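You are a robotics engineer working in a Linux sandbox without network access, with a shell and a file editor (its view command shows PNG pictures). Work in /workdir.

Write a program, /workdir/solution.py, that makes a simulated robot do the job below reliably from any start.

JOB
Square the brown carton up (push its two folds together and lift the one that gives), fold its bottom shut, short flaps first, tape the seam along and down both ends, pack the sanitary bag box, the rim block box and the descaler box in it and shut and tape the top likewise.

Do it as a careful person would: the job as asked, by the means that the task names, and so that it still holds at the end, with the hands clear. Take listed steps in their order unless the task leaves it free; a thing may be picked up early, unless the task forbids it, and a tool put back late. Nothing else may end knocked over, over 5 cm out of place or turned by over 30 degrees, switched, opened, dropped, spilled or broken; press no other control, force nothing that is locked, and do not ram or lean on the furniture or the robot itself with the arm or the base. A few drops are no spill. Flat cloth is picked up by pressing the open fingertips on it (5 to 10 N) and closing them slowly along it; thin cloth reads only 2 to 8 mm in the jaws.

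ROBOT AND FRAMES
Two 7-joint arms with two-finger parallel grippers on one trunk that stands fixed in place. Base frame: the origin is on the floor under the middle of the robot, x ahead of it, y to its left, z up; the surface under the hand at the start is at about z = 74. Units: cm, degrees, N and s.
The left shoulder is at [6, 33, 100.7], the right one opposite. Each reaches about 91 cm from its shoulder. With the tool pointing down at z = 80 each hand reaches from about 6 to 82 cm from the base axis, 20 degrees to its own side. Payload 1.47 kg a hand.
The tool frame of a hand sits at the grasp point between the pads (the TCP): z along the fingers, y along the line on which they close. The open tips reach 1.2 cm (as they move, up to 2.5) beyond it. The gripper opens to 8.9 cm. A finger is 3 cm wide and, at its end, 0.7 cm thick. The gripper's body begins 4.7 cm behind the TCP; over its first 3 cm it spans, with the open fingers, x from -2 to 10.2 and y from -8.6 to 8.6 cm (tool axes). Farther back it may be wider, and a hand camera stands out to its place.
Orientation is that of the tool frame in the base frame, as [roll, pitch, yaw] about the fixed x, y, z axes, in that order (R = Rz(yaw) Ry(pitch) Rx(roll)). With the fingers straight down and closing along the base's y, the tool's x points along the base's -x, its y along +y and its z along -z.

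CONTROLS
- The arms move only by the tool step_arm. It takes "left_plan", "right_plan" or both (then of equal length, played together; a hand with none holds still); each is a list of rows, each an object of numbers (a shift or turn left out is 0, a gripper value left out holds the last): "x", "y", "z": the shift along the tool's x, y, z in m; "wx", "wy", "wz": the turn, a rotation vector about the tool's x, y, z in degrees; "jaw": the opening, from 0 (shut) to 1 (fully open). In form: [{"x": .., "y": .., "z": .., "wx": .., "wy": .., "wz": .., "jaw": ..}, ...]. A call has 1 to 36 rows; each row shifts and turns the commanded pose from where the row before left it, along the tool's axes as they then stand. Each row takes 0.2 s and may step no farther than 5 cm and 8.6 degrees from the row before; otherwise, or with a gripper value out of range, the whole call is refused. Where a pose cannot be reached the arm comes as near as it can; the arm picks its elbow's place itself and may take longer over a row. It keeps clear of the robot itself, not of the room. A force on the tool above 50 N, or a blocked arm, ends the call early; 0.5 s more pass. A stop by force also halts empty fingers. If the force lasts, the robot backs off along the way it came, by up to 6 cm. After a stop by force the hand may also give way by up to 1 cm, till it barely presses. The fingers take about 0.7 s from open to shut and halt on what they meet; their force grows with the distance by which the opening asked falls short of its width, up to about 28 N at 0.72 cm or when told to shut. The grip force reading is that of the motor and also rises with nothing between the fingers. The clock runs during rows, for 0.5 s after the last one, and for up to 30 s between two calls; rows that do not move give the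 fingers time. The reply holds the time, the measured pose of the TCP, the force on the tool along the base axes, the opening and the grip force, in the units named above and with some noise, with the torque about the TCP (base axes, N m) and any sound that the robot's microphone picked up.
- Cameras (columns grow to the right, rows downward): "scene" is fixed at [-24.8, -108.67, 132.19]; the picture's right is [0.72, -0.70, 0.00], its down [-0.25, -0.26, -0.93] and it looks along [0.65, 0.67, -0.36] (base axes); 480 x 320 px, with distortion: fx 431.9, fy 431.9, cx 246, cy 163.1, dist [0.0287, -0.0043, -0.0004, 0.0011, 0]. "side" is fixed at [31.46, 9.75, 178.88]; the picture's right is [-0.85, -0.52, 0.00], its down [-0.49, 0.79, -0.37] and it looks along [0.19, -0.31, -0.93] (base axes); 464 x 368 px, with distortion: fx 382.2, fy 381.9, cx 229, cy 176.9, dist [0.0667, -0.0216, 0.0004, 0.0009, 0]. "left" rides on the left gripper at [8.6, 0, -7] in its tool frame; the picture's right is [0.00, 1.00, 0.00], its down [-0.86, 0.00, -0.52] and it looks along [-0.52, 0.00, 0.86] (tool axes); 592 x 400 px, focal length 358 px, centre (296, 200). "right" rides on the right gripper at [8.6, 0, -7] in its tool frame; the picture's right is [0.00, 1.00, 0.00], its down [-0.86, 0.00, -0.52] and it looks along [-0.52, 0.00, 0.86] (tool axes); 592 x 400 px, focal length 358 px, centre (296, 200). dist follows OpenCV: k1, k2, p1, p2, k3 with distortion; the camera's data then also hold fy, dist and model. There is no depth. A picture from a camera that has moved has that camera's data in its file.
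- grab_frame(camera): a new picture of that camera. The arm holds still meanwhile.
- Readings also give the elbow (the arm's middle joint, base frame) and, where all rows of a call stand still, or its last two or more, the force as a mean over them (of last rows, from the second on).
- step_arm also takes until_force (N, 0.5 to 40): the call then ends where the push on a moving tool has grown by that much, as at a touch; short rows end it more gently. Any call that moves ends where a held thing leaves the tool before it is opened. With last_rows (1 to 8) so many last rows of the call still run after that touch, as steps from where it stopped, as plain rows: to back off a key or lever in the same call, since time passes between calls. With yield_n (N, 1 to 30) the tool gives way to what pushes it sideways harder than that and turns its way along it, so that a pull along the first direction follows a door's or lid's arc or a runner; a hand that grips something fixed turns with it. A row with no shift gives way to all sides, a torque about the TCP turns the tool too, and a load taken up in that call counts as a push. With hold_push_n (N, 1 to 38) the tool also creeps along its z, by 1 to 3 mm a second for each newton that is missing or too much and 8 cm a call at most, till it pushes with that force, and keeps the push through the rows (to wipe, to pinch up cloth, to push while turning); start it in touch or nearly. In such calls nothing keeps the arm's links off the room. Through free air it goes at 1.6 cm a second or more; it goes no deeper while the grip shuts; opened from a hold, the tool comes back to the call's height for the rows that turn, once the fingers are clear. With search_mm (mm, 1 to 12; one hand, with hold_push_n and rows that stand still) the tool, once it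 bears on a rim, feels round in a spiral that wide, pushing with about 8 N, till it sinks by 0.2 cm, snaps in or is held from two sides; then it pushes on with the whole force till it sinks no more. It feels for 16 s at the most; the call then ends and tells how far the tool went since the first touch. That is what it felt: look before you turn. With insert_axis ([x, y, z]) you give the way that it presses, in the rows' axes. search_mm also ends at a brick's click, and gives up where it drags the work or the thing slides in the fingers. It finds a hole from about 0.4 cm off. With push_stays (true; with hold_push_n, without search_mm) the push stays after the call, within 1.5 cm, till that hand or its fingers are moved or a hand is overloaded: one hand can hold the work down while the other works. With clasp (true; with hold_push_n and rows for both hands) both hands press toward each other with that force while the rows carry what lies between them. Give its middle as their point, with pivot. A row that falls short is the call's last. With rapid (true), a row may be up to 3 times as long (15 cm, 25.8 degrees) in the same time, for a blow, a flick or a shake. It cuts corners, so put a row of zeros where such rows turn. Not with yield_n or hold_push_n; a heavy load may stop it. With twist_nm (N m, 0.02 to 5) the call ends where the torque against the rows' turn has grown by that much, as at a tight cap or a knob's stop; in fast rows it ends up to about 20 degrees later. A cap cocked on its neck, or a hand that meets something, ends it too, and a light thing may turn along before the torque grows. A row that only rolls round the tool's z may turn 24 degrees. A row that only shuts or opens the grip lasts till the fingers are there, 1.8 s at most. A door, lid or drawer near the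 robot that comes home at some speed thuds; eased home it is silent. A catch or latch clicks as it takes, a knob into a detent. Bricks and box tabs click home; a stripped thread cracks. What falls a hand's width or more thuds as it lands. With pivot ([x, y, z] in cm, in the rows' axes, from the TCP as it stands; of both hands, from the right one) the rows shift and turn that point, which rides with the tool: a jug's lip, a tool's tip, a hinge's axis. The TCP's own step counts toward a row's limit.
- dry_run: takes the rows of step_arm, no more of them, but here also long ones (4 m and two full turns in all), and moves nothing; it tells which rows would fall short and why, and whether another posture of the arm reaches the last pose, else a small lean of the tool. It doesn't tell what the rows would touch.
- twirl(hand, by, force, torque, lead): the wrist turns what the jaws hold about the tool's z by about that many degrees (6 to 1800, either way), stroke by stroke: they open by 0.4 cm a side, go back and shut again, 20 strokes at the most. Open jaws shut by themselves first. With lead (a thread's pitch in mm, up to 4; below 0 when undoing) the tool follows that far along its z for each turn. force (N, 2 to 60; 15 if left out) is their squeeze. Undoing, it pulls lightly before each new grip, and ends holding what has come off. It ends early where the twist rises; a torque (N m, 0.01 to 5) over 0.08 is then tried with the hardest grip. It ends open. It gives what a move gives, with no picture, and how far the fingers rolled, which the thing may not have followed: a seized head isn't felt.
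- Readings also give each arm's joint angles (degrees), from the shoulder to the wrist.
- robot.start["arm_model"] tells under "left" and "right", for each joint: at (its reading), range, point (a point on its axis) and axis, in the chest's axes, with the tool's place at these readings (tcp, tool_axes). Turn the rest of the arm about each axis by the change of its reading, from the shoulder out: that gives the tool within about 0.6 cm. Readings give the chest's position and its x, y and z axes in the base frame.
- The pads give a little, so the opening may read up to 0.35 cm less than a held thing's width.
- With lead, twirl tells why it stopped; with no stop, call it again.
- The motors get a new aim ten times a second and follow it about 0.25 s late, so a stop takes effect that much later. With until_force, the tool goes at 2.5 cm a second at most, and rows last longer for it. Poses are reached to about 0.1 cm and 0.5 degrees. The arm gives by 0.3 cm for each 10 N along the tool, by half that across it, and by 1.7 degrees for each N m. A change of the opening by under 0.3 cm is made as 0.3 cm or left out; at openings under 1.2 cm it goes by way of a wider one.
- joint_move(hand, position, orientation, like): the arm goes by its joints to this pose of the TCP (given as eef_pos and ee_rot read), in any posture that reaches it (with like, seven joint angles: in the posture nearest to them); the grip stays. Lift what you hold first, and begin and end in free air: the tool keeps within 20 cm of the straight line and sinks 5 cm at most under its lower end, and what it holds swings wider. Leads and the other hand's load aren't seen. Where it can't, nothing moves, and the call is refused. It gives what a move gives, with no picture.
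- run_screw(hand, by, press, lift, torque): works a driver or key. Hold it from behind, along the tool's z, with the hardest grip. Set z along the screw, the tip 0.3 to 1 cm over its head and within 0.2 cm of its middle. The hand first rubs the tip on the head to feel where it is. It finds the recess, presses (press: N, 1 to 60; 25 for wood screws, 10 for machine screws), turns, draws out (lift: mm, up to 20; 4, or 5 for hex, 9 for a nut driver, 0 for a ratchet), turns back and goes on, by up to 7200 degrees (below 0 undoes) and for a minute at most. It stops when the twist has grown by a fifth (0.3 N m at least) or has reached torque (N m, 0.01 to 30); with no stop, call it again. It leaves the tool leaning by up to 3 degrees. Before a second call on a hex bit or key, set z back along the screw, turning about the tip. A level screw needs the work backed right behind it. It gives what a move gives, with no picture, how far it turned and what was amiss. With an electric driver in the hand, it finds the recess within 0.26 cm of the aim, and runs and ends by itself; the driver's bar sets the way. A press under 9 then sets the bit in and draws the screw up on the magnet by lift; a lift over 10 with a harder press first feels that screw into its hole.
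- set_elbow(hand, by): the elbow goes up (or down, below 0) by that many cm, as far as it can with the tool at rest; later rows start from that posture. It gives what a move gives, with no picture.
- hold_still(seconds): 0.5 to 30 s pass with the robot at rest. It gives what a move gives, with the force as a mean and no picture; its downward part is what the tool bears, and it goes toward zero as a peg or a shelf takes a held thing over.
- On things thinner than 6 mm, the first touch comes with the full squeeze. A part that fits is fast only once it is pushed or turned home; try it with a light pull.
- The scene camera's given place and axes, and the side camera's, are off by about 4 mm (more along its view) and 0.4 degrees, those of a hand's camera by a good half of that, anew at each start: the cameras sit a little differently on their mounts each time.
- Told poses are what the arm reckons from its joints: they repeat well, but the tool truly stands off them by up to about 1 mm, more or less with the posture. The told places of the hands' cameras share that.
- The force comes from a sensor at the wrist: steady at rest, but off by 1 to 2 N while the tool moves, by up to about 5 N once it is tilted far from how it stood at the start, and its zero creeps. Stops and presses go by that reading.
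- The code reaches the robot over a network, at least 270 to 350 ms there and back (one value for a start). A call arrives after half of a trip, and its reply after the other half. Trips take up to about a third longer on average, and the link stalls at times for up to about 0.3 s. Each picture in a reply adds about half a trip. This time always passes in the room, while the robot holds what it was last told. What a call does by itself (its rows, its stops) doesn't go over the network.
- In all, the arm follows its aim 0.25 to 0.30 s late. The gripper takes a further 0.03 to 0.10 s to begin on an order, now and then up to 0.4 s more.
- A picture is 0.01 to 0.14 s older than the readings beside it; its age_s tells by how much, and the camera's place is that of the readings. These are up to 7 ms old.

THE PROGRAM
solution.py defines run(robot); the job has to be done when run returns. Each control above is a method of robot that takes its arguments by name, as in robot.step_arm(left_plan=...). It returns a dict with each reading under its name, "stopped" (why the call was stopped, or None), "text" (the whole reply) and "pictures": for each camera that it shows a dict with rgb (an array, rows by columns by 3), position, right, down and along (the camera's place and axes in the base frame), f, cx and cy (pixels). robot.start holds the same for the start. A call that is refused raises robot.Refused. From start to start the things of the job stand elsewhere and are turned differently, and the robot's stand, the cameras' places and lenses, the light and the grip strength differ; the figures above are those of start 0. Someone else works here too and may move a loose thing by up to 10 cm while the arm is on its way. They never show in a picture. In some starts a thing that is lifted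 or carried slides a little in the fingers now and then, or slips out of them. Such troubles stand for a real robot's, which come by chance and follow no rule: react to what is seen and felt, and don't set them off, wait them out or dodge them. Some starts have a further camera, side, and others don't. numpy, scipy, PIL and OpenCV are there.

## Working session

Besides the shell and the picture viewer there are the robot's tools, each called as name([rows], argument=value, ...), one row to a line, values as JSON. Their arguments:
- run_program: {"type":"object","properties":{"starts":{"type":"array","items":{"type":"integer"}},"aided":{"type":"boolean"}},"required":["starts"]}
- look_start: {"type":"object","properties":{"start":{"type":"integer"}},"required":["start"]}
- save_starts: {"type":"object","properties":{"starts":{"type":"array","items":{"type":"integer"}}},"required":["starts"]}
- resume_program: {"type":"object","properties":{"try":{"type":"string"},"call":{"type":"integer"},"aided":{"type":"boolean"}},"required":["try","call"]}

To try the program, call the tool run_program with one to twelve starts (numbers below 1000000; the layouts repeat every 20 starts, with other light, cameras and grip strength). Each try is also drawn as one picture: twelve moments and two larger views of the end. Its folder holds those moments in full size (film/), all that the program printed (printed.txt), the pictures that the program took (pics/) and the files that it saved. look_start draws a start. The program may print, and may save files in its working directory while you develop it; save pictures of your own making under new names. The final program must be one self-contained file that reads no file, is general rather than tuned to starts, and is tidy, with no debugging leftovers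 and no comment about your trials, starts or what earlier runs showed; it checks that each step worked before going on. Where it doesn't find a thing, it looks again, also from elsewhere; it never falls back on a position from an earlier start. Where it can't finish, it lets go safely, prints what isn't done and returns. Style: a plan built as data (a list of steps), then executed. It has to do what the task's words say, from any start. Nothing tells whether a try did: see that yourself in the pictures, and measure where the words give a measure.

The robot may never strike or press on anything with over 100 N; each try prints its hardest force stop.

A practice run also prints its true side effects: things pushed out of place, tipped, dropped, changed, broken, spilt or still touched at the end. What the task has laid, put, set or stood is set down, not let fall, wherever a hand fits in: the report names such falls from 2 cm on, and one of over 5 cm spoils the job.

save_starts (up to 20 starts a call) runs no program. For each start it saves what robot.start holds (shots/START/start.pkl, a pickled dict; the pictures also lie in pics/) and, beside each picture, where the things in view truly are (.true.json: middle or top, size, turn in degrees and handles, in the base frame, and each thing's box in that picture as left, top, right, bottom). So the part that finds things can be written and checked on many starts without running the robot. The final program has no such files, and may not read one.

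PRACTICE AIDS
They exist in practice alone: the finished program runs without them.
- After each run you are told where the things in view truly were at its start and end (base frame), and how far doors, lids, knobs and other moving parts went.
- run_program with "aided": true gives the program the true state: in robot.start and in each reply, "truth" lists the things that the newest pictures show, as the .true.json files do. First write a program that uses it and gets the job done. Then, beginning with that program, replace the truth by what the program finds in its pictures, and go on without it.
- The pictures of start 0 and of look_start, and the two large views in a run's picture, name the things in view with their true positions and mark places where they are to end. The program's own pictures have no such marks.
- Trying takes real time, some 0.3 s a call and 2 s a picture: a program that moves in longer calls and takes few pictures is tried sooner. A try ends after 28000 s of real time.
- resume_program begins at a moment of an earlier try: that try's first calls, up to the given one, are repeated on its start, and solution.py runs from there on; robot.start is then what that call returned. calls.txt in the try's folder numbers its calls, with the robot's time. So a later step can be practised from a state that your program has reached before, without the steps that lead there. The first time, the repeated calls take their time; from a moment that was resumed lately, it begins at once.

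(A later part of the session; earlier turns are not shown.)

```bash
cd /workdir; cat core.py things.py
```

```text
"""Squares a flat carton up, shuts and tapes its bottom, packs three boxes in it, and shuts and tapes its top."""
import contextlib
import copy
import re
from collections import Counter, namedtuple

import cv2
import numpy as np
from scipy.optimize import least_squares
from scipy.spatial.transform import Rotation

HANDS = ('left', 'right')
UP = np.array([0.0, 0.0, 1.0])
TABLE = 74.0

# The carton, between the middles of its boards (cm).
LONG, SHORT, BOARD = 24.35, 17.35, 0.35
HALF_WALL, FLAP = 5.05, 8.55
REACH = HALF_WALL + FLAP
FLOOR = 2 * BOARD

# The carton's place, and the heading of its seam, at which both arms reach all of it.
WORK_SPOT, SEAM_YAW = (44, -20.5), 240

# Each box's colour and size, and where along the seam it is set down in the carton and then pushed to.
GOODS = {'sanitary bag box': ('pink', (13.0, 5.5, 2.8), -2.0, -7.5),
         'rim block box': ('blue', (10.0, 5.2, 4.0), 2.5, 7.5),
         'descaler box': ('green', (8.5, 4.6, 4.6), 0.0, 0.0)}


class Trouble(Exception):
    """A step did not come out as it should."""


class OutOfReach(Trouble):
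    """A hand fell short of its goal."""


# ---------------------------------------------------------------- geometry

def vec(*values):
    return np.array(values, float)


def unit(v):
    return np.asarray(v, float) / np.linalg.norm(v)


def cos_sin(degrees):
    return np.cos(np.radians(degrees)), np.sin(np.radians(degrees))


def heading(degrees):
    return vec(*cos_sin(degrees), 0)


def bearing(v):
    return np.degrees(np.arctan2(v[1], v[0]))


def wrap(degrees, period=360):
    return (degrees + period / 2) % period - period / 2


def turn(axis, degrees):
    return cv2.Rodrigues(unit(axis) * np.radians(degrees))[0]


def axes(z, x):
    """Tool axes with the fingers along z and the camera toward x."""
    z = unit(z)
    x = unit(x - z * (x @ z))
    return np.column_stack([x, np.cross(z, x), z])


def roll_pitch_yaw(frame):
    yaw = bearing(frame[:, 0])
    rest = turn(UP, -yaw) @ frame
    return [float(bearing((rest[1, 1], -rest[1, 2]))), float(bearing((rest[0, 0], -rest[2, 0]))), float(yaw)]


def at_height(point, height):
    return vec(point[0], point[1], TABLE + height)


def between(keys, count):
    """The keys, with so many even steps from each to the next."""
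    keys = np.array(keys, float)
    return [a + (b - a) * k / count for a, b in zip(keys, keys[1:]) for k in range(1, count + 1)]


def tip_length(jaw):
    return np.interp(jaw, [0, 0.5, 0.8, 1], [2.4, 2.35, 1.85, 1.2])


def finger_pose(tip, frame, jaw):
    """The pose that puts the fingertips' edge, on the side away from the camera, at tip."""
    return tip - frame @ vec(-1.5, 0, tip_length(jaw)), frame, jaw


def side_hand(tip, out, lean, roll=0, jaw=0.55):
    """Fingers down and leaning toward out, camera outward, swung about out by roll."""
    c, s = cos_sin(lean)
    return finger_pose(tip, turn(out, roll) @ axes(-UP * c - out * s, out), jaw)


def low_hand(tip, out, lean, jaw=0):
    """Fingers leaning toward out, camera on top."""
    c, s = cos_sin(lean)
    return finger_pose(tip, axes(-UP * c - out * s, -out), jaw)


def camera_pose(place, along, down):
    """The tool pose that puts the hand's camera at place."""
    along = unit(along)
    down = unit(down - along * (down @ along))
    mount = np.column_stack([vec(0, 1, 0), vec(-0.856, 0, -0.517), vec(-0.517, 0, 0.856)])
    frame = Rotation.from_matrix(np.column_stack([np.cross(down, along), down, along]) @ mount.T).as_matrix()
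    return place - frame @ vec(8.6, 0, -7), frame, None


def aimed(place, target):
    """The tool pose that puts the hand's camera at place, facing target, with the hand on the robot's side of it."""
    return camera_pose(place, target - place, vec(-1, 0, 0))


def shifted(pose, by, jaw=None):
    return pose[0] + by, pose[1], jaw


def raised(pose, height):
    """The pose, lifted to that height over the table if it is lower."""
    return shifted(pose, max(0, TABLE + height - pose[0][2]) * UP)


def span(a, b, step, swing):
    """How many steps of so many cm and degrees lead from one pose to another."""
    angle = np.degrees(np.linalg.norm(cv2.Rodrigues(a[1].T @ b[1])[0]))
    return max(1, int(np.ceil(max(np.linalg.norm(b[0] - a[0]) / step, angle / swing) - 1e-6)))


def cut(a, b, count):
    """So many even steps from one pose to another."""
    rotation = Rotation.from_matrix(a[1].T @ b[1]).as_rotvec()
    return [(a[0] + (b[0] - a[0]) * k, a[1] @ cv2.Rodrigues(rotation * k)[0], b[2]) for k in np.arange(1, count + 1) / count]


def both(poses):
    """Splits a list of (left pose, right pose) into the two hands' ways."""
    return dict(zip(HANDS, map(list, zip(*poses))))


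# ---------------------------------------------------------------- the arms

class Chain:
    """One arm's joints, to foresee how a way turns them."""

    def __init__(self, model, chest, chest_axes):
        self.rest = vec(*model['at'])
        self.low, self.high = np.array(model['range'], float).T
        self.points = np.array(model['point']) @ chest_axes + chest
        self.axes = np.array([unit(a) for a in model['axis']]) @ chest_axes
        self.tcp = vec(*model['tcp']) @ chest_axes + chest
        self.frame = (np.array(model['tool_axes']) @ chest_axes).T

    def forward(self, q):
        R, t, points, directions = np.eye(3), np.zeros(3), [], []
        for point, axis, angle in zip(self.points, self.axes, q - self.rest):
            points.append(R @ point + t)
            directions.append(R @ axis)
            step = turn(axis, angle)
            t, R = t + R @ (point - step @ point), R @ step
        return R @ self.tcp + t, R @ self.frame, np.array(points), np.array(directions)

    def follow(self, pose, q, free=np.ones(7)):
        """The joint angles near q that reach the pose, and what they miss it by."""
        for _ in range(40):
            p, R, points, directions = self.forward(q)
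            error = np.r_[pose[0] - p, 20 * cv2.Rodrigues(pose[1] @ R.T)[0].ravel()]
            if np.linalg.norm(error) < 0.05:
                break
            J = np.vstack([np.cross(directions, p - points).T, 20 * directions.T]) * free
            change = np.degrees(J.T @ np.linalg.solve(J @ J.T + 0.5 * np.eye(6), error))
            q = np.clip(q + change * min(1, 15 / np.abs(change).max()), self.low, self.high)
        return q, np.linalg.norm(error)

    def posture(self, pose, way=()):
        """Joint angles with the elbow up that reach the pose and stay clear of their limits along the way from there."""
        def cost(q):
            total, least, jerk = 0.2 * abs(q[1]) + 0.2 * abs(q[2]) + 15 * (q[5] < 0), np.inf, 0
            for ahead in poses:
                before, (q, miss) = q, self.follow(ahead, q)
                if miss > 3:
                    return 1000 + total
                least, jerk = np.minimum(least, np.minimum(q - self.low, self.high - q)), max(jerk, *np.abs(q - before)[3:])
                total += 10 * miss
            return total + np.maximum(0, 40 - least).sum() + 2 * max(0, jerk - 10)

        poses = [pose] + [p for leg in zip([pose, *way], way) for p in cut(*leg, span(*leg, 4, 8))]
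        wrists = [(0, 70), (-90, 70), (90, 70)] + [(0, -50)] * bool(way)
        seeds = [vec(20, 10, swivel, 110, *wrist, roll)
                 for swivel in ((0, -35, 35) if way else (0,)) for wrist in wrists for roll in (0, -110, 110)]
        found = sorted((self.follow(pose, seed, vec(1, 1, 0, 1, 1, 1, 1)) for seed in seeds), key=lambda t: t[1])
        return min({tuple(q // 5): q for q, miss in found if miss < found[0][1] + 0.1}.values(), key=cost)


class Arms:
    """Moves the hands through poses (position, axes, jaw) given in the base frame."""

    def __init__(self, robot, model):
        self.robot = robot
        self.reply = robot.hold_still(seconds=0.5)
        chest, chest_axes = vec(*self.reply['chest position']), np.array(self.reply['chest axes'])
        self.chains = {h: Chain(model[h], chest, chest_axes) for h in HANDS}
        self.aim = {h: self.pose(h) for h in HANDS}
        self.sounds = ''
        self.laden = set()

    def pose(self, hand):
        frame = Rotation.from_euler('xyz', self.reply[hand + '_ee_rot'], degrees=True).as_matrix()
        return vec(*self.reply[hand + '_eef_pos']), frame, None

    def joints(self, hand):
        return vec(*self.reply[hand + '_joint angles'])

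    def force(self, hand):
        return vec(*self.reply[hand + '_contact_force'])

    def opening(self, hand):
        return self.reply[hand + '_gripper_width']

    def wait(self, seconds=0.5):
        self.reply = self.robot.hold_still(seconds=seconds)

    def grip(self, **jaws):
        self.reply = self.robot.step_arm(**{h + '_plan': [{'jaw': float(j)}] for h, j in jaws.items()})

    def track(self, ways, step, swing):
        """The hands' ways, cut into equally many poses that lie one row apart."""
        tracks = {h: [self.aim[h]] for h in ways}
        for i in range(max(map(len, ways.values()))):
            legs = {h: (tracks[h][-1], way[min(i, len(way) - 1)]) for h, way in ways.items()}
            count = max(span(*leg, step, swing) for leg in legs.values())
            for h, leg in legs.items():
                tracks[h] += cut(*leg, count)
        return tracks

    @staticmethod
    def row(a, b):
        values = [*a[1].T @ (b[0] - a[0]) / 100, *Rotation.from_matrix(a[1].T @ b[1]).as_rotvec(degrees=True)]
        row = dict(zip(('x', 'y', 'z', 'wx', 'wy', 'wz'), map(float, values)))
        return row if b[2] is None else {**row, 'jaw': float(b[2])}

    def go(self, step=4.0, swing=8.0, touch=None, clasp=None, **ways):
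        """Takes each named hand through its pose or poses. With touch, tells whether it met something;
        with clasp, the hands press toward each other with that force."""
        ways = {h: [way] if isinstance(way, tuple) else list(way) for h, way in ways.items()}
        tracks = self.track(ways, step, swing)
        extra = {'until_force': touch} if touch else {'clasp': True, 'hold_push_n': clasp} if clasp else {}
        self.sounds = ''
        while len(next(iter(tracks.values()))) > 1:
            plans = {h + '_plan': [self.row(a, b) for a, b in zip(t, t[1:37])] for h, t in tracks.items()}
            self.reply = self.robot.step_arm(**plans, **extra)
            self.sounds += ' '.join(line for line in self.reply['text'].split('\n') if line.startswith('heard'))
            stop = self.reply['stopped']
            if not stop:
                tracks = {h: t[36:] or t[-1:] for h, t in tracks.items()}
                continue
            idle = {h: [self.aim[h]] for h in HANDS if h not in ways}
            self.aim = {h: self.pose(h) for h in HANDS}
            if touch and 'as was asked' in stop:
                return True
            if 'left the tool' not in stop or any(h + ' hand' in stop for h in self.laden):
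                raise Trouble('a move was stopped: ' + stop)
            done = int(re.search(r'row (\d+)', stop).group(1)) if 'row ' in stop else 36
            ways = {**idle, **{h: t[done:] or t[-1:] for h, t in tracks.items()}}
            tracks = self.track(ways, step, swing)
        self.settle({h: way[-1] for h, way in ways.items()})
        return False

    def settle(self, goals):
        """Checks that the hands came to their goals, but for what they give under load."""
        short = []
        for h, goal in goals.items():
            here, load = self.pose(h), np.linalg.norm(self.force(h))
            miss = np.linalg.norm(here[0] - goal[0]) - 0.1 * load
            twist = np.degrees(Rotation.from_matrix(here[1].T @ goal[1]).magnitude()) - 0.5 * load
            self.aim[h] = here if miss > 0.4 or twist > 2 else goal
            if miss > 1.5 or twist > 6:
                short.append(f'the {h} hand fell short by {miss:.1f} cm and {twist:.0f} degrees')
        if short:
            raise OutOfReach(' and '.join(short))

    def travel(self, **goals):
        """Moves straight through free air to the goals, turning the hands the way that keeps their joints in range."""
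        ways = {}
        for h, goal in goals.items():
            chain, start, q = self.chains[h], self.aim[h][0], self.joints(h)
            change = chain.posture(goal) - q
            ways[h] = [(start + k * (goal[0] - start), chain.forward(q + k * change)[1], goal[2])
                       for k in np.arange(1, 6) / 6] + [goal]
        self.go(step=5.0, swing=8.3, **ways)

    def swing(self, hand, goal, way=()):
        """Moves by the joints, high over the things, into a posture that suits the way that is to follow."""
        try:
            self.reply = self.robot.joint_move(hand=hand, position=goal[0].tolist(), orientation=roll_pitch_yaw(goal[1]),
                                               like=self.chains[hand].posture(goal, way).tolist())
        except self.robot.Refused as refusal:  #D
            print('   refused', hand, self.joints(hand), self.chains[hand].posture(goal, way), str(refusal)[:200])  #D
            self.travel(**{hand: goal})  #D
            return  #D
        except self.robot.Refused:
            self.travel(**{hand: goal})
            return
        self.aim[hand] = self.pose(hand)
        if self.reply['stopped']:
            raise OutOfReach('a move was stopped: ' + self.reply['stopped'])


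# ---------------------------------------------------------------- the things

CORNERS = np.array([(x, y, z) for x in (0, 1) for y in (0, 1) for z in (0, 1)], float)
CIRCLE = np.array([heading(a) for a in range(0, 360, 12)])


def block(low, high):
    return vec(*low) + CORNERS * (vec(*high) - vec(*low))


def cylinder(top, radius, depth):
    return np.vstack([top + radius * CIRCLE, top + radius * CIRCLE - depth * UP])


# The tape gun's axes run from its handle to its roller, to its left, and up as it lies.
ROLLER, HUB, GUN_HEIGHT = vec(14.15, -5.05, 0), vec(3.65, 0.8, 2.4), 2.9
HANDLE = block((-15.2, -2.8, -1.45), (-2.3, -0.7, 1.45))
GUN = {'red': [HANDLE, cylinder(HUB, 3.75, 0)], 'gun': [HANDLE, cylinder(HUB, 5.45, 4.8)]}
GUN_GRASP = vec(-5.2, -1.75, 0.3), axes(turn((0, 1, 0), -44) @ -UP, vec(1, 0, 0))
FLAT_SIZE = vec(41.2, 27.2, 1.2)


class Solid:
    """A rigid thing: its shape (convex bodies by colour, in its own axes) at some place."""

    stance = 'flat'

    def __init__(self, shape, middle, frame, size=None):
        self.shape, self.middle, self.frame, self.size = shape, middle, frame, size
        self.e, self.yaw = frame[:, 0], bearing(frame[:, 0])

    @classmethod
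    def box(cls, colour, size, foot, yaw):
        size = vec(*size)
        return cls({colour: [block(-size / 2, size / 2)]}, foot + size[2] / 2 * UP, turn(UP, yaw), size)

    def point(self, local):
        return self.middle + local @ self.frame.T

    def bodies(self):
        return {colour: [self.point(body) for body in bodies] for colour, bodies in self.shape.items()}

    def placed(self, middle, frame):
        return Solid(self.shape, middle, frame, self.size)

    def hand_at(self, grasp, jaw=None):
        """The hand's pose for a grasp that is given in the thing's own axes."""
        return self.point(grasp[0]), self.frame @ grasp[1], jaw

    def grasp_of(self, pose):
        return (pose[0] - self.middle) @ self.frame, self.frame.T @ pose[1]

    def refit(self, views, loose=1.0):
        """The thing as the views show it, slid and turned on its foot."""
        return fit(views, lambda x, y, a: self.placed(self.middle + vec(x, y, 0), turn(UP, a) @ self.frame),
                   (0, 0, 0), loose * vec(1.5, 1.5, 8))


def flat_carton(x, y, yaw):
    """The carton while it lies flat; e runs from its left fold to its right one."""
    return Solid.box('brown', FLAT_SIZE, vec(x, y, TABLE), yaw)


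class Carton:
    """The opened carton, 'lying' on its front wall, 'standing' on its open top flaps or 'upright' on its shut
    bottom. e runs along the front wall, angle is that between it and the left wall, and flaps tells how far
    the near, right, far and left flap of the upper end are folded in."""

    def __init__(self, stance, x, y, yaw, angle=90.0, flaps=(0, 0, 0, 0)):
        self.stance, self.yaw, self.angle, self.flaps = stance, yaw, angle, vec(*flaps)
        c, s = cos_sin(angle)
        height = {'lying': (BOARD + SHORT * s) / 2, 'standing': REACH, 'upright': HALF_WALL + BOARD / 2}[stance]
        self.middle, self.e, self.near = vec(x, y, TABLE + height), heading(yaw), heading(yaw - 90)
        self.n, self.up = (UP, self.near) if stance == 'lying' else (-self.near, UP)
        self.side = c * self.e + s * self.n

    def point(self, along, across, height=0.0):
        """along and across run from -1 to 1 between the walls; height is toward the upper end, in cm."""
        return self.middle + along * LONG / 2 * self.e + across * SHORT / 2 * self.side + height * self.up

    def rim(self, along, across, height):
        """A point over the upper end of the walls, in cm along e and toward the robot."""
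        return self.middle + along * self.e + across * self.near + (HALF_WALL + height) * UP

    def local(self, points):
        """Points in cm along e and toward the robot, from the carton's middle."""
        return (points - self.middle) @ np.array([self.e, self.near]).T

    def bodies(self):
        corners = np.array([self.point(1.014 * a, 1.02 * b) for a, b in ((-1, -1), (1, -1), (1, 1), (-1, 1), (-1, -1))])
        c, s = cos_sin(self.angle)
        slant = s * self.e - c * self.n
        foot = -(HALF_WALL + BOARD / 2 if self.stance == 'upright' else REACH) * self.up
        bodies = [corners + foot] if self.stance == 'upright' else []
        for i, out in enumerate((-self.n, slant, self.n, -slant)):
            c, s = cos_sin(self.flaps[i])
            hinge = corners[i:i + 2] + (HALF_WALL - BOARD * (i % 2)) * self.up
            edge = 0.985 * hinge + 0.015 * hinge[::-1] + FLAP * (c * self.up - s * out)
            bodies += [np.vstack([hinge, corners[i:i + 2] + foot]), np.vstack([hinge, edge])]
        return {'brown': bodies}

    def folded(self, *flaps):
        return Carton(self.stance, *self.middle[:2], self.yaw, self.angle, flaps)

    def refit(self, views, loose=1.0):
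        """The carton as the views show it."""
        spread = loose * vec(1.5, 1.5, 4, 8, *[3 if self.stance == 'lying' else 8] * 4)
        return fit(views, lambda x, y, yaw, angle, *flaps: Carton(self.stance, x, y, yaw, angle, flaps),
                   (*self.middle[:2], self.yaw, self.angle, *self.flaps), spread)
```

```bash
cd /workdir; cat vis.py; cat dev.py; cat t_full.py
```

```text
# ---------------------------------------------------------------- seeing

# Each colour's range of hue, and the tint from which on it counts where it is pale and where it is deep.
COLOURS = {'brown': (25, 73, 0.14, 0.18), 'red': (-8, 30, 0.2, 0.5), 'gun': (-8, 73, 0.42, 0.45),
           'pink': (-70, -8, 0.11, 0.4), 'green': (120, 200, 0.12, 0.4), 'blue': (200, 262, 0.2, 0.4)}

# The fingers, the gripper with its camera, and the wrist, in the tool's axes.
HAND_SHAPE = [block((-2, -5, -4), (2, 5, 2.6)), block((-6, -8, -12), (11.5, 8, -3)), block((-6, -6, -30), (6, 6, -12))]


def table_grey(rgb):
    """The colour that a camera gives to the grey table."""
    pixels = rgb.reshape(-1, 3) + 1.0
    high, low = pixels.max(1), pixels.min(1)
    grey = pixels[(low > 0.7 * high) & (low > 70) & (high < 250)]
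    return np.median(grey / grey.mean(1, keepdims=True), 0)


class View:
    """A hand camera's picture, with each pixel's hue and tint against the table's grey."""

    def __init__(self, picture, grey):
        self.place, self.focus = vec(*picture['position']), picture['f']
        self.frame = np.array([picture['right'], picture['down'], picture['along']], float)
        self.centre = vec(picture['cx'] - 0.5, picture['cy'] - 0.5)
        red, green, blue = cv2.split(cv2.GaussianBlur(picture['rgb'] / grey, (0, 0), 0.8) + 3)
        warm, yellow = np.log(red / green), np.log(green / blue)
        self.hue, self.tint = wrap(np.degrees(np.arctan2(yellow, warm)) - 100) + 100, np.hypot(warm, yellow)
        self.known = (np.maximum(np.maximum(red, green), blue) > 45).astype(np.uint8)
        self.maps = {}
        self.rgb = picture['rgb']  #D

    def remounted(self, error):
        """The view from a camera that sits off by error: cm along and degrees about its axes."""
        view = copy.copy(self)
        view.place = self.place + error[:3] @ self.frame
        view.frame = cv2.Rodrigues(np.radians(error[3:]))[0] @ self.frame
        return view

    def project(self, points):
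        local = (points - self.place) @ self.frame.T
        return self.centre + self.focus * local[..., :2] / np.maximum(local[..., 2:], 1.0)

    def ground(self, pixels, height):
        """Where the rays through the pixels meet the level of that height over the table."""
        rays = np.c_[(pixels - self.centre) / self.focus, np.ones(len(pixels))] @ self.frame
        return self.place + rays * (TABLE + height - self.place[2]) / rays[:, 2:]

    def holds(self, point, margin):
        column, row = self.project(point)
        return margin < column < self.known.shape[1] - margin and margin < row < self.known.shape[0] - margin

    def outline(self, bodies):
        """The pixels that convex bodies, each given by its corners, cover."""
        mask = np.zeros_like(self.known)
        for corners in bodies:
            cv2.fillConvexPoly(mask, cv2.convexHull((self.project(corners) * 16).astype(np.int32)), 1, shift=4)
        return mask

    def hide(self, bodies):
        ahead = [body for body in bodies if ((body - self.place) @ self.frame[2]).max() > 1]
        self.known[self.outline(ahead) > 0] = 0

    def evidence(self, colour):
        """From 1 where a pixel has the colour to -1 where it has not; 0 where it tells nothing."""
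        if colour not in self.maps:
            first, last, pale, deep = COLOURS[colour]
            tint = self.tint * ((self.hue > first) & (self.hue < last))
            edge = np.clip(0.5 * cv2.dilate(tint, np.ones((7, 7))), pale, deep)
            self.maps[colour] = (np.clip(2 * (tint / edge - 1), -1, 1) * self.known).astype(np.float32)
        return self.maps[colour]

    def colour(self, points):
        """The mean colour at those points, as a vector whose direction is the hue and whose length is the tint."""
        columns, rows = np.clip(np.round(self.project(points)), 0, vec(*self.known.shape[::-1]) - 1).astype(int).T
        return np.mean(self.tint[rows, columns] * cos_sin(self.hue[rows, columns]), 1)

    def patch(self, colour, height):
        """The colour's largest patch, as points at that height over the table."""
        mask = cv2.morphologyEx((self.evidence(colour) > 0).astype(np.uint8), cv2.MORPH_CLOSE, np.ones((5, 5)))
        count, labels, stats, _ = cv2.connectedComponentsWithStats(cv2.erode(mask, np.ones((3, 3))))
        if count < 2 or stats[1:, 4].max() < 150:
            return np.zeros((0, 3))
        return self.ground(np.argwhere(labels == 1 + stats[1:, 4].argmax())[:, ::-1], height)


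def support(views, thing):
    """How much the views speak for the thing being as it is given."""
    return sum(cv2.sumElems(cv2.copyTo(view.evidence(colour), view.outline(bodies)))[0]
               for colour, bodies in thing.bodies().items() for view in views)


def agreement(views, thing):
    """The share of the thing's outline that is filled with its colour, less what spills out around it."""
    area = miss = 0
    for colour, bodies in thing.bodies().items():
        for view in views:
            inside, evidence = view.outline(bodies), view.evidence(colour)
            around = cv2.dilate(inside, np.ones((21, 21))) > inside
            filled = cv2.morphologyEx(evidence, cv2.MORPH_CLOSE, np.ones((9, 9)))
            area += np.count_nonzero(inside & view.known)
            miss += np.count_nonzero(filled[inside > 0] < 0) + np.count_nonzero(evidence[around] > 0)
    return 1 - miss / area if area > 300 else 0.0


def fit(views, make, guess, spread):
    """The thing make(*values) that the views support best, sought around a guess."""
    guess, spread = vec(*guess), vec(*spread)
    random, mean, scatter = np.random.default_rng(0), np.zeros(len(guess)), np.eye(len(guess))
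    for _ in range(12 + 5 * len(guess)):
        tries = random.multivariate_normal(mean, scatter, 32)
        scores = [support(views, make(*guess + spread * t)) - 10 * t @ t for t in tries]
        best = tries[np.argsort(scores)[-8:]]
        scatter = 0.6 * scatter + 0.4 * (best - mean).T @ (best - mean) / len(best)
        mean = best.mean(0)
    thing = make(*guess + spread * mean)
    thing.agreement = agreement(views, thing)
    return thing


def best_of(things):
    return max(things, key=lambda thing: thing.agreement, default=None)


def largest_patch(views, colour, height):
    """The middle and the long axis's heading of the colour's largest patch, or None."""
    points = max((view.patch(colour, height) for view in views), key=len)
    if not len(points):
        return None
    middle = points.mean(0)
    return middle, bearing(np.linalg.eigh(np.cov((points - middle)[:, :2].T))[1][:, 1])


def spot_good(views, name, floor=0.0):
    """One of the goods, on whichever of its long faces it lies, or None."""
    colour, (length, width, height) = GOODS[name][:2]
    patch = largest_patch(views, colour, floor + height / 2)
    if not patch:
        return None
    wide, tall = (Solid.box(colour, size, at_height(patch[0], floor), patch[1]).refit(views, 1.5)
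                  for size in ((length, width, height), (length, height, width)))
    good = tall if tall.agreement > wide.agreement + 0.04 else wide
    return good if good.agreement > 0.6 else None


def spot_gun(views):
    """The tape gun as it lies on the table, or None."""
    patch = largest_patch(views, 'red', 2 * GUN_HEIGHT)
    if not patch:
        return None
    guns = []
    for yaw in (0, 45, -45, 90, -90):
        for part in (HUB, HANDLE.mean(0)):
            frame = turn(UP, yaw)
            guns.append(Solid(GUN, at_height(patch[0] - frame @ part, GUN_HEIGHT), frame).refit(views, 1.5))
            if guns[-1].agreement > 0.8:
                return guns[-1]
    gun = best_of(guns)
    return gun if gun.agreement > 0.65 else None


def spot_carton(views, expected, stances):
    """The carton as it is expected, else wherever it is in one of the stances; or None."""
    found = [expected.refit(views)] if expected else []
    patch = largest_patch(views, 'brown', 4)
    if patch and not (found and found[0].agreement > 0.9):
        x, y = patch[0][:2]
        flaps = getattr(expected, 'flaps', (0, 0, 0, 0))
        if expected and expected.stance in ('standing', 'upright'):
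            found += [expected.folded(near, short, far, short).refit(views, 1.5).refit(views)
                      for near, short, far in ((0, 0, 0), (0, 65, 0), (35, 70, 0), (55, 80, 55), (90, 90, 90))]
        for stance in stances:
            for yaw in (240, 270, 300):
                guess = (flat_carton(x, y, yaw) if stance == 'flat' else
                         Carton(stance, x, y, yaw, 50) if stance == 'lying' else Carton(stance, x, y, yaw, 80, flaps))
                found.append(guess.refit(views, 2.5).refit(views))
    carton = best_of(found)
    return carton if carton and carton.agreement > 0.8 else None


class Eyes:
    """The two hand cameras."""

    def __init__(self, robot, arms):
        self.robot, self.arms = robot, arms
        self.grey, self.error, self.views = {}, {h: np.zeros(6) for h in HANDS}, []

    def look(self, hand):
        picture = self.robot.grab_frame(camera=hand)['pictures'][hand]
        if hand not in self.grey:
            self.grey[hand] = table_grey(picture['rgb'])
        view = View(picture, self.grey[hand]).remounted(self.error[hand])
        other = HANDS[hand == 'left']
        place, frame, _ = self.arms.pose(other)
        parts = [place + part @ frame.T for part in HAND_SHAPE]
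        elbow = vec(*self.arms.reply[other + '_elbow']) + block((-6, -6, -6), (6, 6, 6))
        view.hide(parts + [np.vstack([parts[-1][::2], elbow])])
        return view

    def look_from(self, **poses):
        """Pictures from those poses, or from as near to them as the hands get."""
        for h, pose in poses.items():
            with contextlib.suppress(OutOfReach):
                self.arms.swing(h, pose)
        self.arms.grip(**{h: 1 for h in poses})
        return [self.look(h) for h in poses]

    def seek(self, name, spot, point, hands=HANDS, aside=30):
        """What spot finds in views from high up on either side of a point, and from elsewhere if need be.
        The left hand stays well ahead, so that its elbow does not stand out to the side."""
        for ahead, wider, height in ((0, 0, 53), (-7, -10, 60), (4, 5, 48)):
            places = {'left': vec(56 + ahead, 4.5 + wider, TABLE + height),
                      'right': vec(np.clip(point[0], 44, 54) + ahead, np.clip(point[1] - aside - wider, -62, -27), TABLE + height)}
            self.views = self.look_from(**{h: aimed(places[h], at_height(point, 9)) for h in hands})
            thing = spot(self.views)
            if thing:
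                return thing
        raise Trouble(f'the {name} is not to be seen')

    def calibrate(self, hand, views, things):
        """Finds how the camera sits off from how the same things appear in views with the hand turned."""
        marks = [HUB if thing.shape is GUN else thing.size * UP / 2 for thing in things]
        sightings = []
        for view in views:
            for i, thing in enumerate(things):
                seen = thing.refit([view], 0.5)
                if seen.agreement > 0.75 and view.holds(seen.point(marks[i]), 35):
                    sightings.append((view, i, view.project(seen.point(marks[i]))))

        def misses(values):
            points = [t.point(m) + vec(*d, 0) for t, m, d in zip(things, marks, values[6:].reshape(-1, 2))]
            pixels = [(view.remounted(values[:6]).project(points[i]) - pixel) / 0.7 for view, i, pixel in sightings]
            return np.concatenate([values[:6] / 0.25, values[6:] / 10, *pixels])

        error = least_squares(misses, np.zeros(6 + 2 * len(things)), loss='soft_l1').x[:6]
        print('cal', hand, len(sightings), error.round(2), np.abs(misses(least_squares(misses, np.zeros(6 + 2 * len(things)), loss='soft_l1').x)[6:]).max().round(1))  #D
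        if np.abs(error).max() < 1:
            self.error[hand] = self.error[hand] + error
            return [view.remounted(error) for view in views]
        return views

    def in_hand(self, hand, thing, grasp):
        """How a thing, taken with that grasp, sits in the fingers now; None if it is not there."""
        view = self.look(hand)
        pose = place, tool, _ = self.arms.pose(hand)
        frame = tool @ grasp[1].T

        def make(x, y, z, pitch):
            swung = turn(tool[:, 1], pitch) @ frame
            return thing.placed(place + tool @ vec(x, y, z) - swung @ grasp[0], swung)

        held = fit([view], make, (0, 0, 0, 0), (0.7, 0.15, 0.7, 4))
        self.held = held  #D
        point, frame = held.grasp_of(pose)
        between_pads = point - frame[:, 1] * ((point - grasp[0]) @ frame[:, 1])
        return (between_pads, frame) if held.agreement > 0.7 else None


import pickle, traceback, time
np.set_printoptions(precision=1, suppress=True, linewidth=170)
ARM_MODEL={'left': {'at': [38.24, -15.62, -1.5, 117.59, -0.4, 78.04, -143.08], 'range': [[-175.0, 175.0], [-116.0, 118.0], [-175.0, 175.0], [-3.0, 181.0], [-175.0, 175.0], [-95.0, 178.0], [-175.0, 175.0]], 'point': [[6.0, 33.0, 0.0], [6.0, 33.0, 0.0], [-0.2, 37.88, 28.22], [3.86, 34.86, 29.63], [31.98, 13.83, 30.11], [31.98, 13.83, 30.11], [38.05, 9.27, 20.4]], 'axis': [[0.0, 0.0, -1.0], [0.619, 0.7854, 0.0], [0.2115, -0.1667, -0.9631], [0.599, 0.8007, -0.0071], [-0.7825, 0.5871, 0.2075], [0.6001, 0.7999, -0.0002], [0.0004, 0.0, 1.0]], 'slides': [False, False, False, False, False, False, False], 'tcp': [38.05, 9.27, 5.42], 'tool_axes': [[-1.0, -0.0008, 0.0004], [-0.0008, 1.0, 0.0], [-0.0004, 0.0, -1.0]]}, 'right': {'at': [81.67, -28.91, -46.37, 114.3, -20.56, 86.78, -139.69], 'range': [[-175.0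, 175.0], [-116.0, 118.0], [-175.0, 175.0], [-3.0, 181.0], [-175.0, 175.0], [-95.0, 178.0], [-175.0, 175.0]], 'point': [[6.0, -33.0, 0.0], [6.0, -33.0, 0.0], [3.95, -47.02, 25.65], [8.17, -44.43, 27.4], [36.31, -24.11, 32.72], [36.31, -24.11, 32.72], [42.11, -19.2, 23.02]], 'axis': [[0.0, 0.0, 1.0], [-0.9895, 0.1448, 0.0], [-0.07, -0.4784, 0.8754], [-0.591, 0.7268, 0.3499], [0.7612, 0.6461, -0.0562], [-0.6471, 0.7624, -0.0008], [0.0005, -0.0006, -1.0]], 'slides': [False, False, False, False, False, False, False], 'tcp': [42.11, -19.21, 8.04], 'tool_axes': [[-1.0, -0.0003, -0.0005], [-0.0003, 1.0, -0.0006], [0.0005, -0.0006, -1.0]]}}
import builtins
def print(*a):
    t=' '.join(map(str,a)); open('dev.txt','a').write(t+'\n')
    if not t.startswith((' ','#','cal','drag')): builtins.print(t[:200])
class Spy:
    """robot wrapper that keeps the truth"""
    def __init__(s,robot):
        s.r=robot; s.T={}; s.start=dict(robot.start); s.start.setdefault('arm_model',ARM_MODEL); s.start.setdefault('pictures',{}); s.Refused=robot.Refused; s.keep(robot.start); s.n=0
    def keep(s,r):
        for t in r.get('truth') or []: s.T[t['name'].replace('brown carton ','')]=t
        if r.get('stopped') and 'left the tool' not in r['stopped']: print('   STOP',r['stopped'][:150])
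        return r
    def __getattr__(s,k):
        f=getattr(s.r,k)
        def g(**kw):
            s.n+=1; r=s.keep(f(**kw))
            pickle.dump((s.n,k,kw,{a:b for a,b in r.items() if a not in ('pictures','truth')}),open('log.pkl','ab')); return r
        return g
class Dev(Job):
    def __init__(s,robot):
        s.spy=Spy(robot); Job.__init__(s,s.spy); s.f0=np.zeros(3); s.k=0
    def save(s):
        f=lambda v:('@',type(v).__name__,v.__dict__) if isinstance(v,(Solid,Carton)) else {k:f(x) for k,x in v.items()} if isinstance(v,dict) else v
        pickle.dump(dict(job=f({k:v for k,v in s.__dict__.items() if k not in('arms','eyes','spy')}),eyes=(s.eyes.error,s.eyes.grey),arms=(s.arms.aim,s.arms.laden),T=s.spy.T),open(f'state{s.spy.n}.pkl','wb'))
    def load(s,run,n):
        def f(v):
            if isinstance(v,tuple) and len(v)==3 and isinstance(v[0],str) and v[0]=='@':
                o=object.__new__(globals()[v[1]]); o.__dict__.update(v[2])
                if 'red' in getattr(o,'shape',()): o.shape=GUN
                return o
            return {k:f(x) for k,x in v.items()} if isinstance(v,dict) else v
        d=STATE; s.__dict__.update(f(d['job'])); s.eyes.error,s.eyes.grey=d['eyes']; s.arms.aim,s.arms.laden=d['arms']; s.spy.T={**d['T'],**s.spy.T}; s.spy.n=n+1
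    def begin(s,what): print(f"## {what} call {s.spy.n} t={s.arms.reply['clock']:.0f}")
    def failed(s): s.note('trouble'); s.q(); s.spy.grab_frame(camera='side' if 'side' in s.spy.start['pictures'] else 'scene')
    def true(s):
        T=s.spy.T; k=vec(*T['back wall']['centre']); f=vec(*T['brown carton']['centre']); a=-vec(*T['back wall']['axis'])
        e=vec(*T['back wall']['pivot'])-k; e=unit(e-a*(a@e))
        return (f+k)/2,bearing(e)%360,a[2],T['left wall']['now']
    def flaps(s):
        T=s.spy.T
        return ' '.join(e[0]+':'+','.join(str(int(T[f'{w} {e} flap']['now'])) if f'{w} {e} flap' in T else '?' for w in ('front','right','back','left')) for e in ('bottom','top'))
    def state(s):
        try: m,y,az,th=s.true(); return f"C{m} e{y:.0f} az{az:.1f} th{th:.0f} {s.flaps()}"
        except KeyError: return ''
    def note(s,tag):
        A=s.arms
        print(f"  {tag} {A.reply['clock']:.0f} L{A.force('left').round().astype(int)} R{A.force('right').round().astype(int)} w{A.opening('left'):.1f},{A.opening('right'):.1f}",s.state(),A.sounds[7:60])
    def q(s): print('   q',s.arms.joints('left').round().astype(int),s.arms.joints('right').round().astype(int))
    def dump(s,tag,views,thing):
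        s.k+=1
        pickle.dump(dict(views=[dict(rgb=v.rgb,place=v.place,frame=v.frame,known=np.packbits(v.known)) for v in views],grey=s.eyes.grey,T=s.spy.T),open(f'd{s.k:02d}_{tag}.pkl','wb'))
        ims=[]
        for v in views:
            im=v.rgb[...,::-1].copy(); im[v.known==0]//=2
            for bodies in thing.bodies().values():
                cv2.drawContours(im,cv2.findContours(v.outline(bodies),cv2.RETR_LIST,cv2.CHAIN_APPROX_NONE)[0],-1,(0,255,0),1)
            ims.append(im)
        cv2.imwrite(f'o{s.k:02d}_{tag}.jpg',np.hstack(ims))
    def saw(s,views=None,all=False):
        b=s.box; s.dump(b.stance,views or s.eyes.views,b)
        try: m,y,az,th=s.true(); err=f'err{(b.middle-m)[:2].round(2)} {wrap(b.yaw-y,180):.1f}'
        except KeyError: err=''
        print(f"  saw{s.k} {b.stance} a{b.agreement:.2f} {err}",(f'th{b.angle:.0f} {b.flaps.round().astype(int)}' if b.stance!='flat' else ''),'|',s.state())
        if all:
            for n,g in (*s.goods.items(),('red tape gun',s.gun)): s.saw_thing(n,g)
    def saw_thing(s,n,g):
        t=s.spy.T.get(n)
        print(f"  {n[:8]} {g.middle} {g.yaw:.0f} a{g.agreement:.2f}",f"err{(g.middle-t['centre']).round(2)} {wrap(g.yaw-t['yaw'],180):.1f}" if t else '')
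    def roller(s,key,off=''):
        A=s.arms; box=s.box; p,R,_=A.pose('right'); g=s.gun_grasp; x=p+R@g[1].T@(ROLLER-g[0])-box.rim(0,0,0); B=np.array([box.e,box.near,UP]); f=A.force('right')-s.f0
        try: m,y,az,th=s.true(); d=f'box{(B@(m-box.middle))[:2]} {wrap(y-box.yaw,180):.0f}'
        except KeyError: d=''
        t=s.spy.T.get('red tape gun'); ga=''
        if t:
            c=vec(*t['centre']); u=unit(c-vec(*t['handles'][0])); ga=f"gun{np.degrees(np.arcsin(u@box.near)):.0f}"
        print('  ',key,off[:2],'at',B@x,'F',B@f,'Ty',round(R[:,1]@A.reply['right_ft_torque'],2),'L',A.force('left')[2],d,ga,A.sounds[7:50])
    def inhand(s,g,g0=GUN_GRASP,name='red tape gun'):
        h=s.eyes.held; t=s.spy.T.get(name)
        pitch=lambda g: np.degrees(np.arctan2(abs(g[1][0,2]),-g[1][2,2]))
        print(f'  inhand a{h.agreement:.2f}',(f'{g[0].round(2)} {pitch(g):.1f} nominal {g0[0].round(2)} {pitch(g0):.1f}' if g else None),f"err{(h.frame.T@(h.middle-t['centre'])).round(2)}" if t else '', (h.frame.T@(h.point(vec(-9.3,-1.75,0))-t['handles'][0])).round(2) if t and 'handles' in t else '')
def run(robot):
    job=Dev(robot); execute(job,PLAN); print('t',round(job.arms.reply['clock']),job.state())
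```

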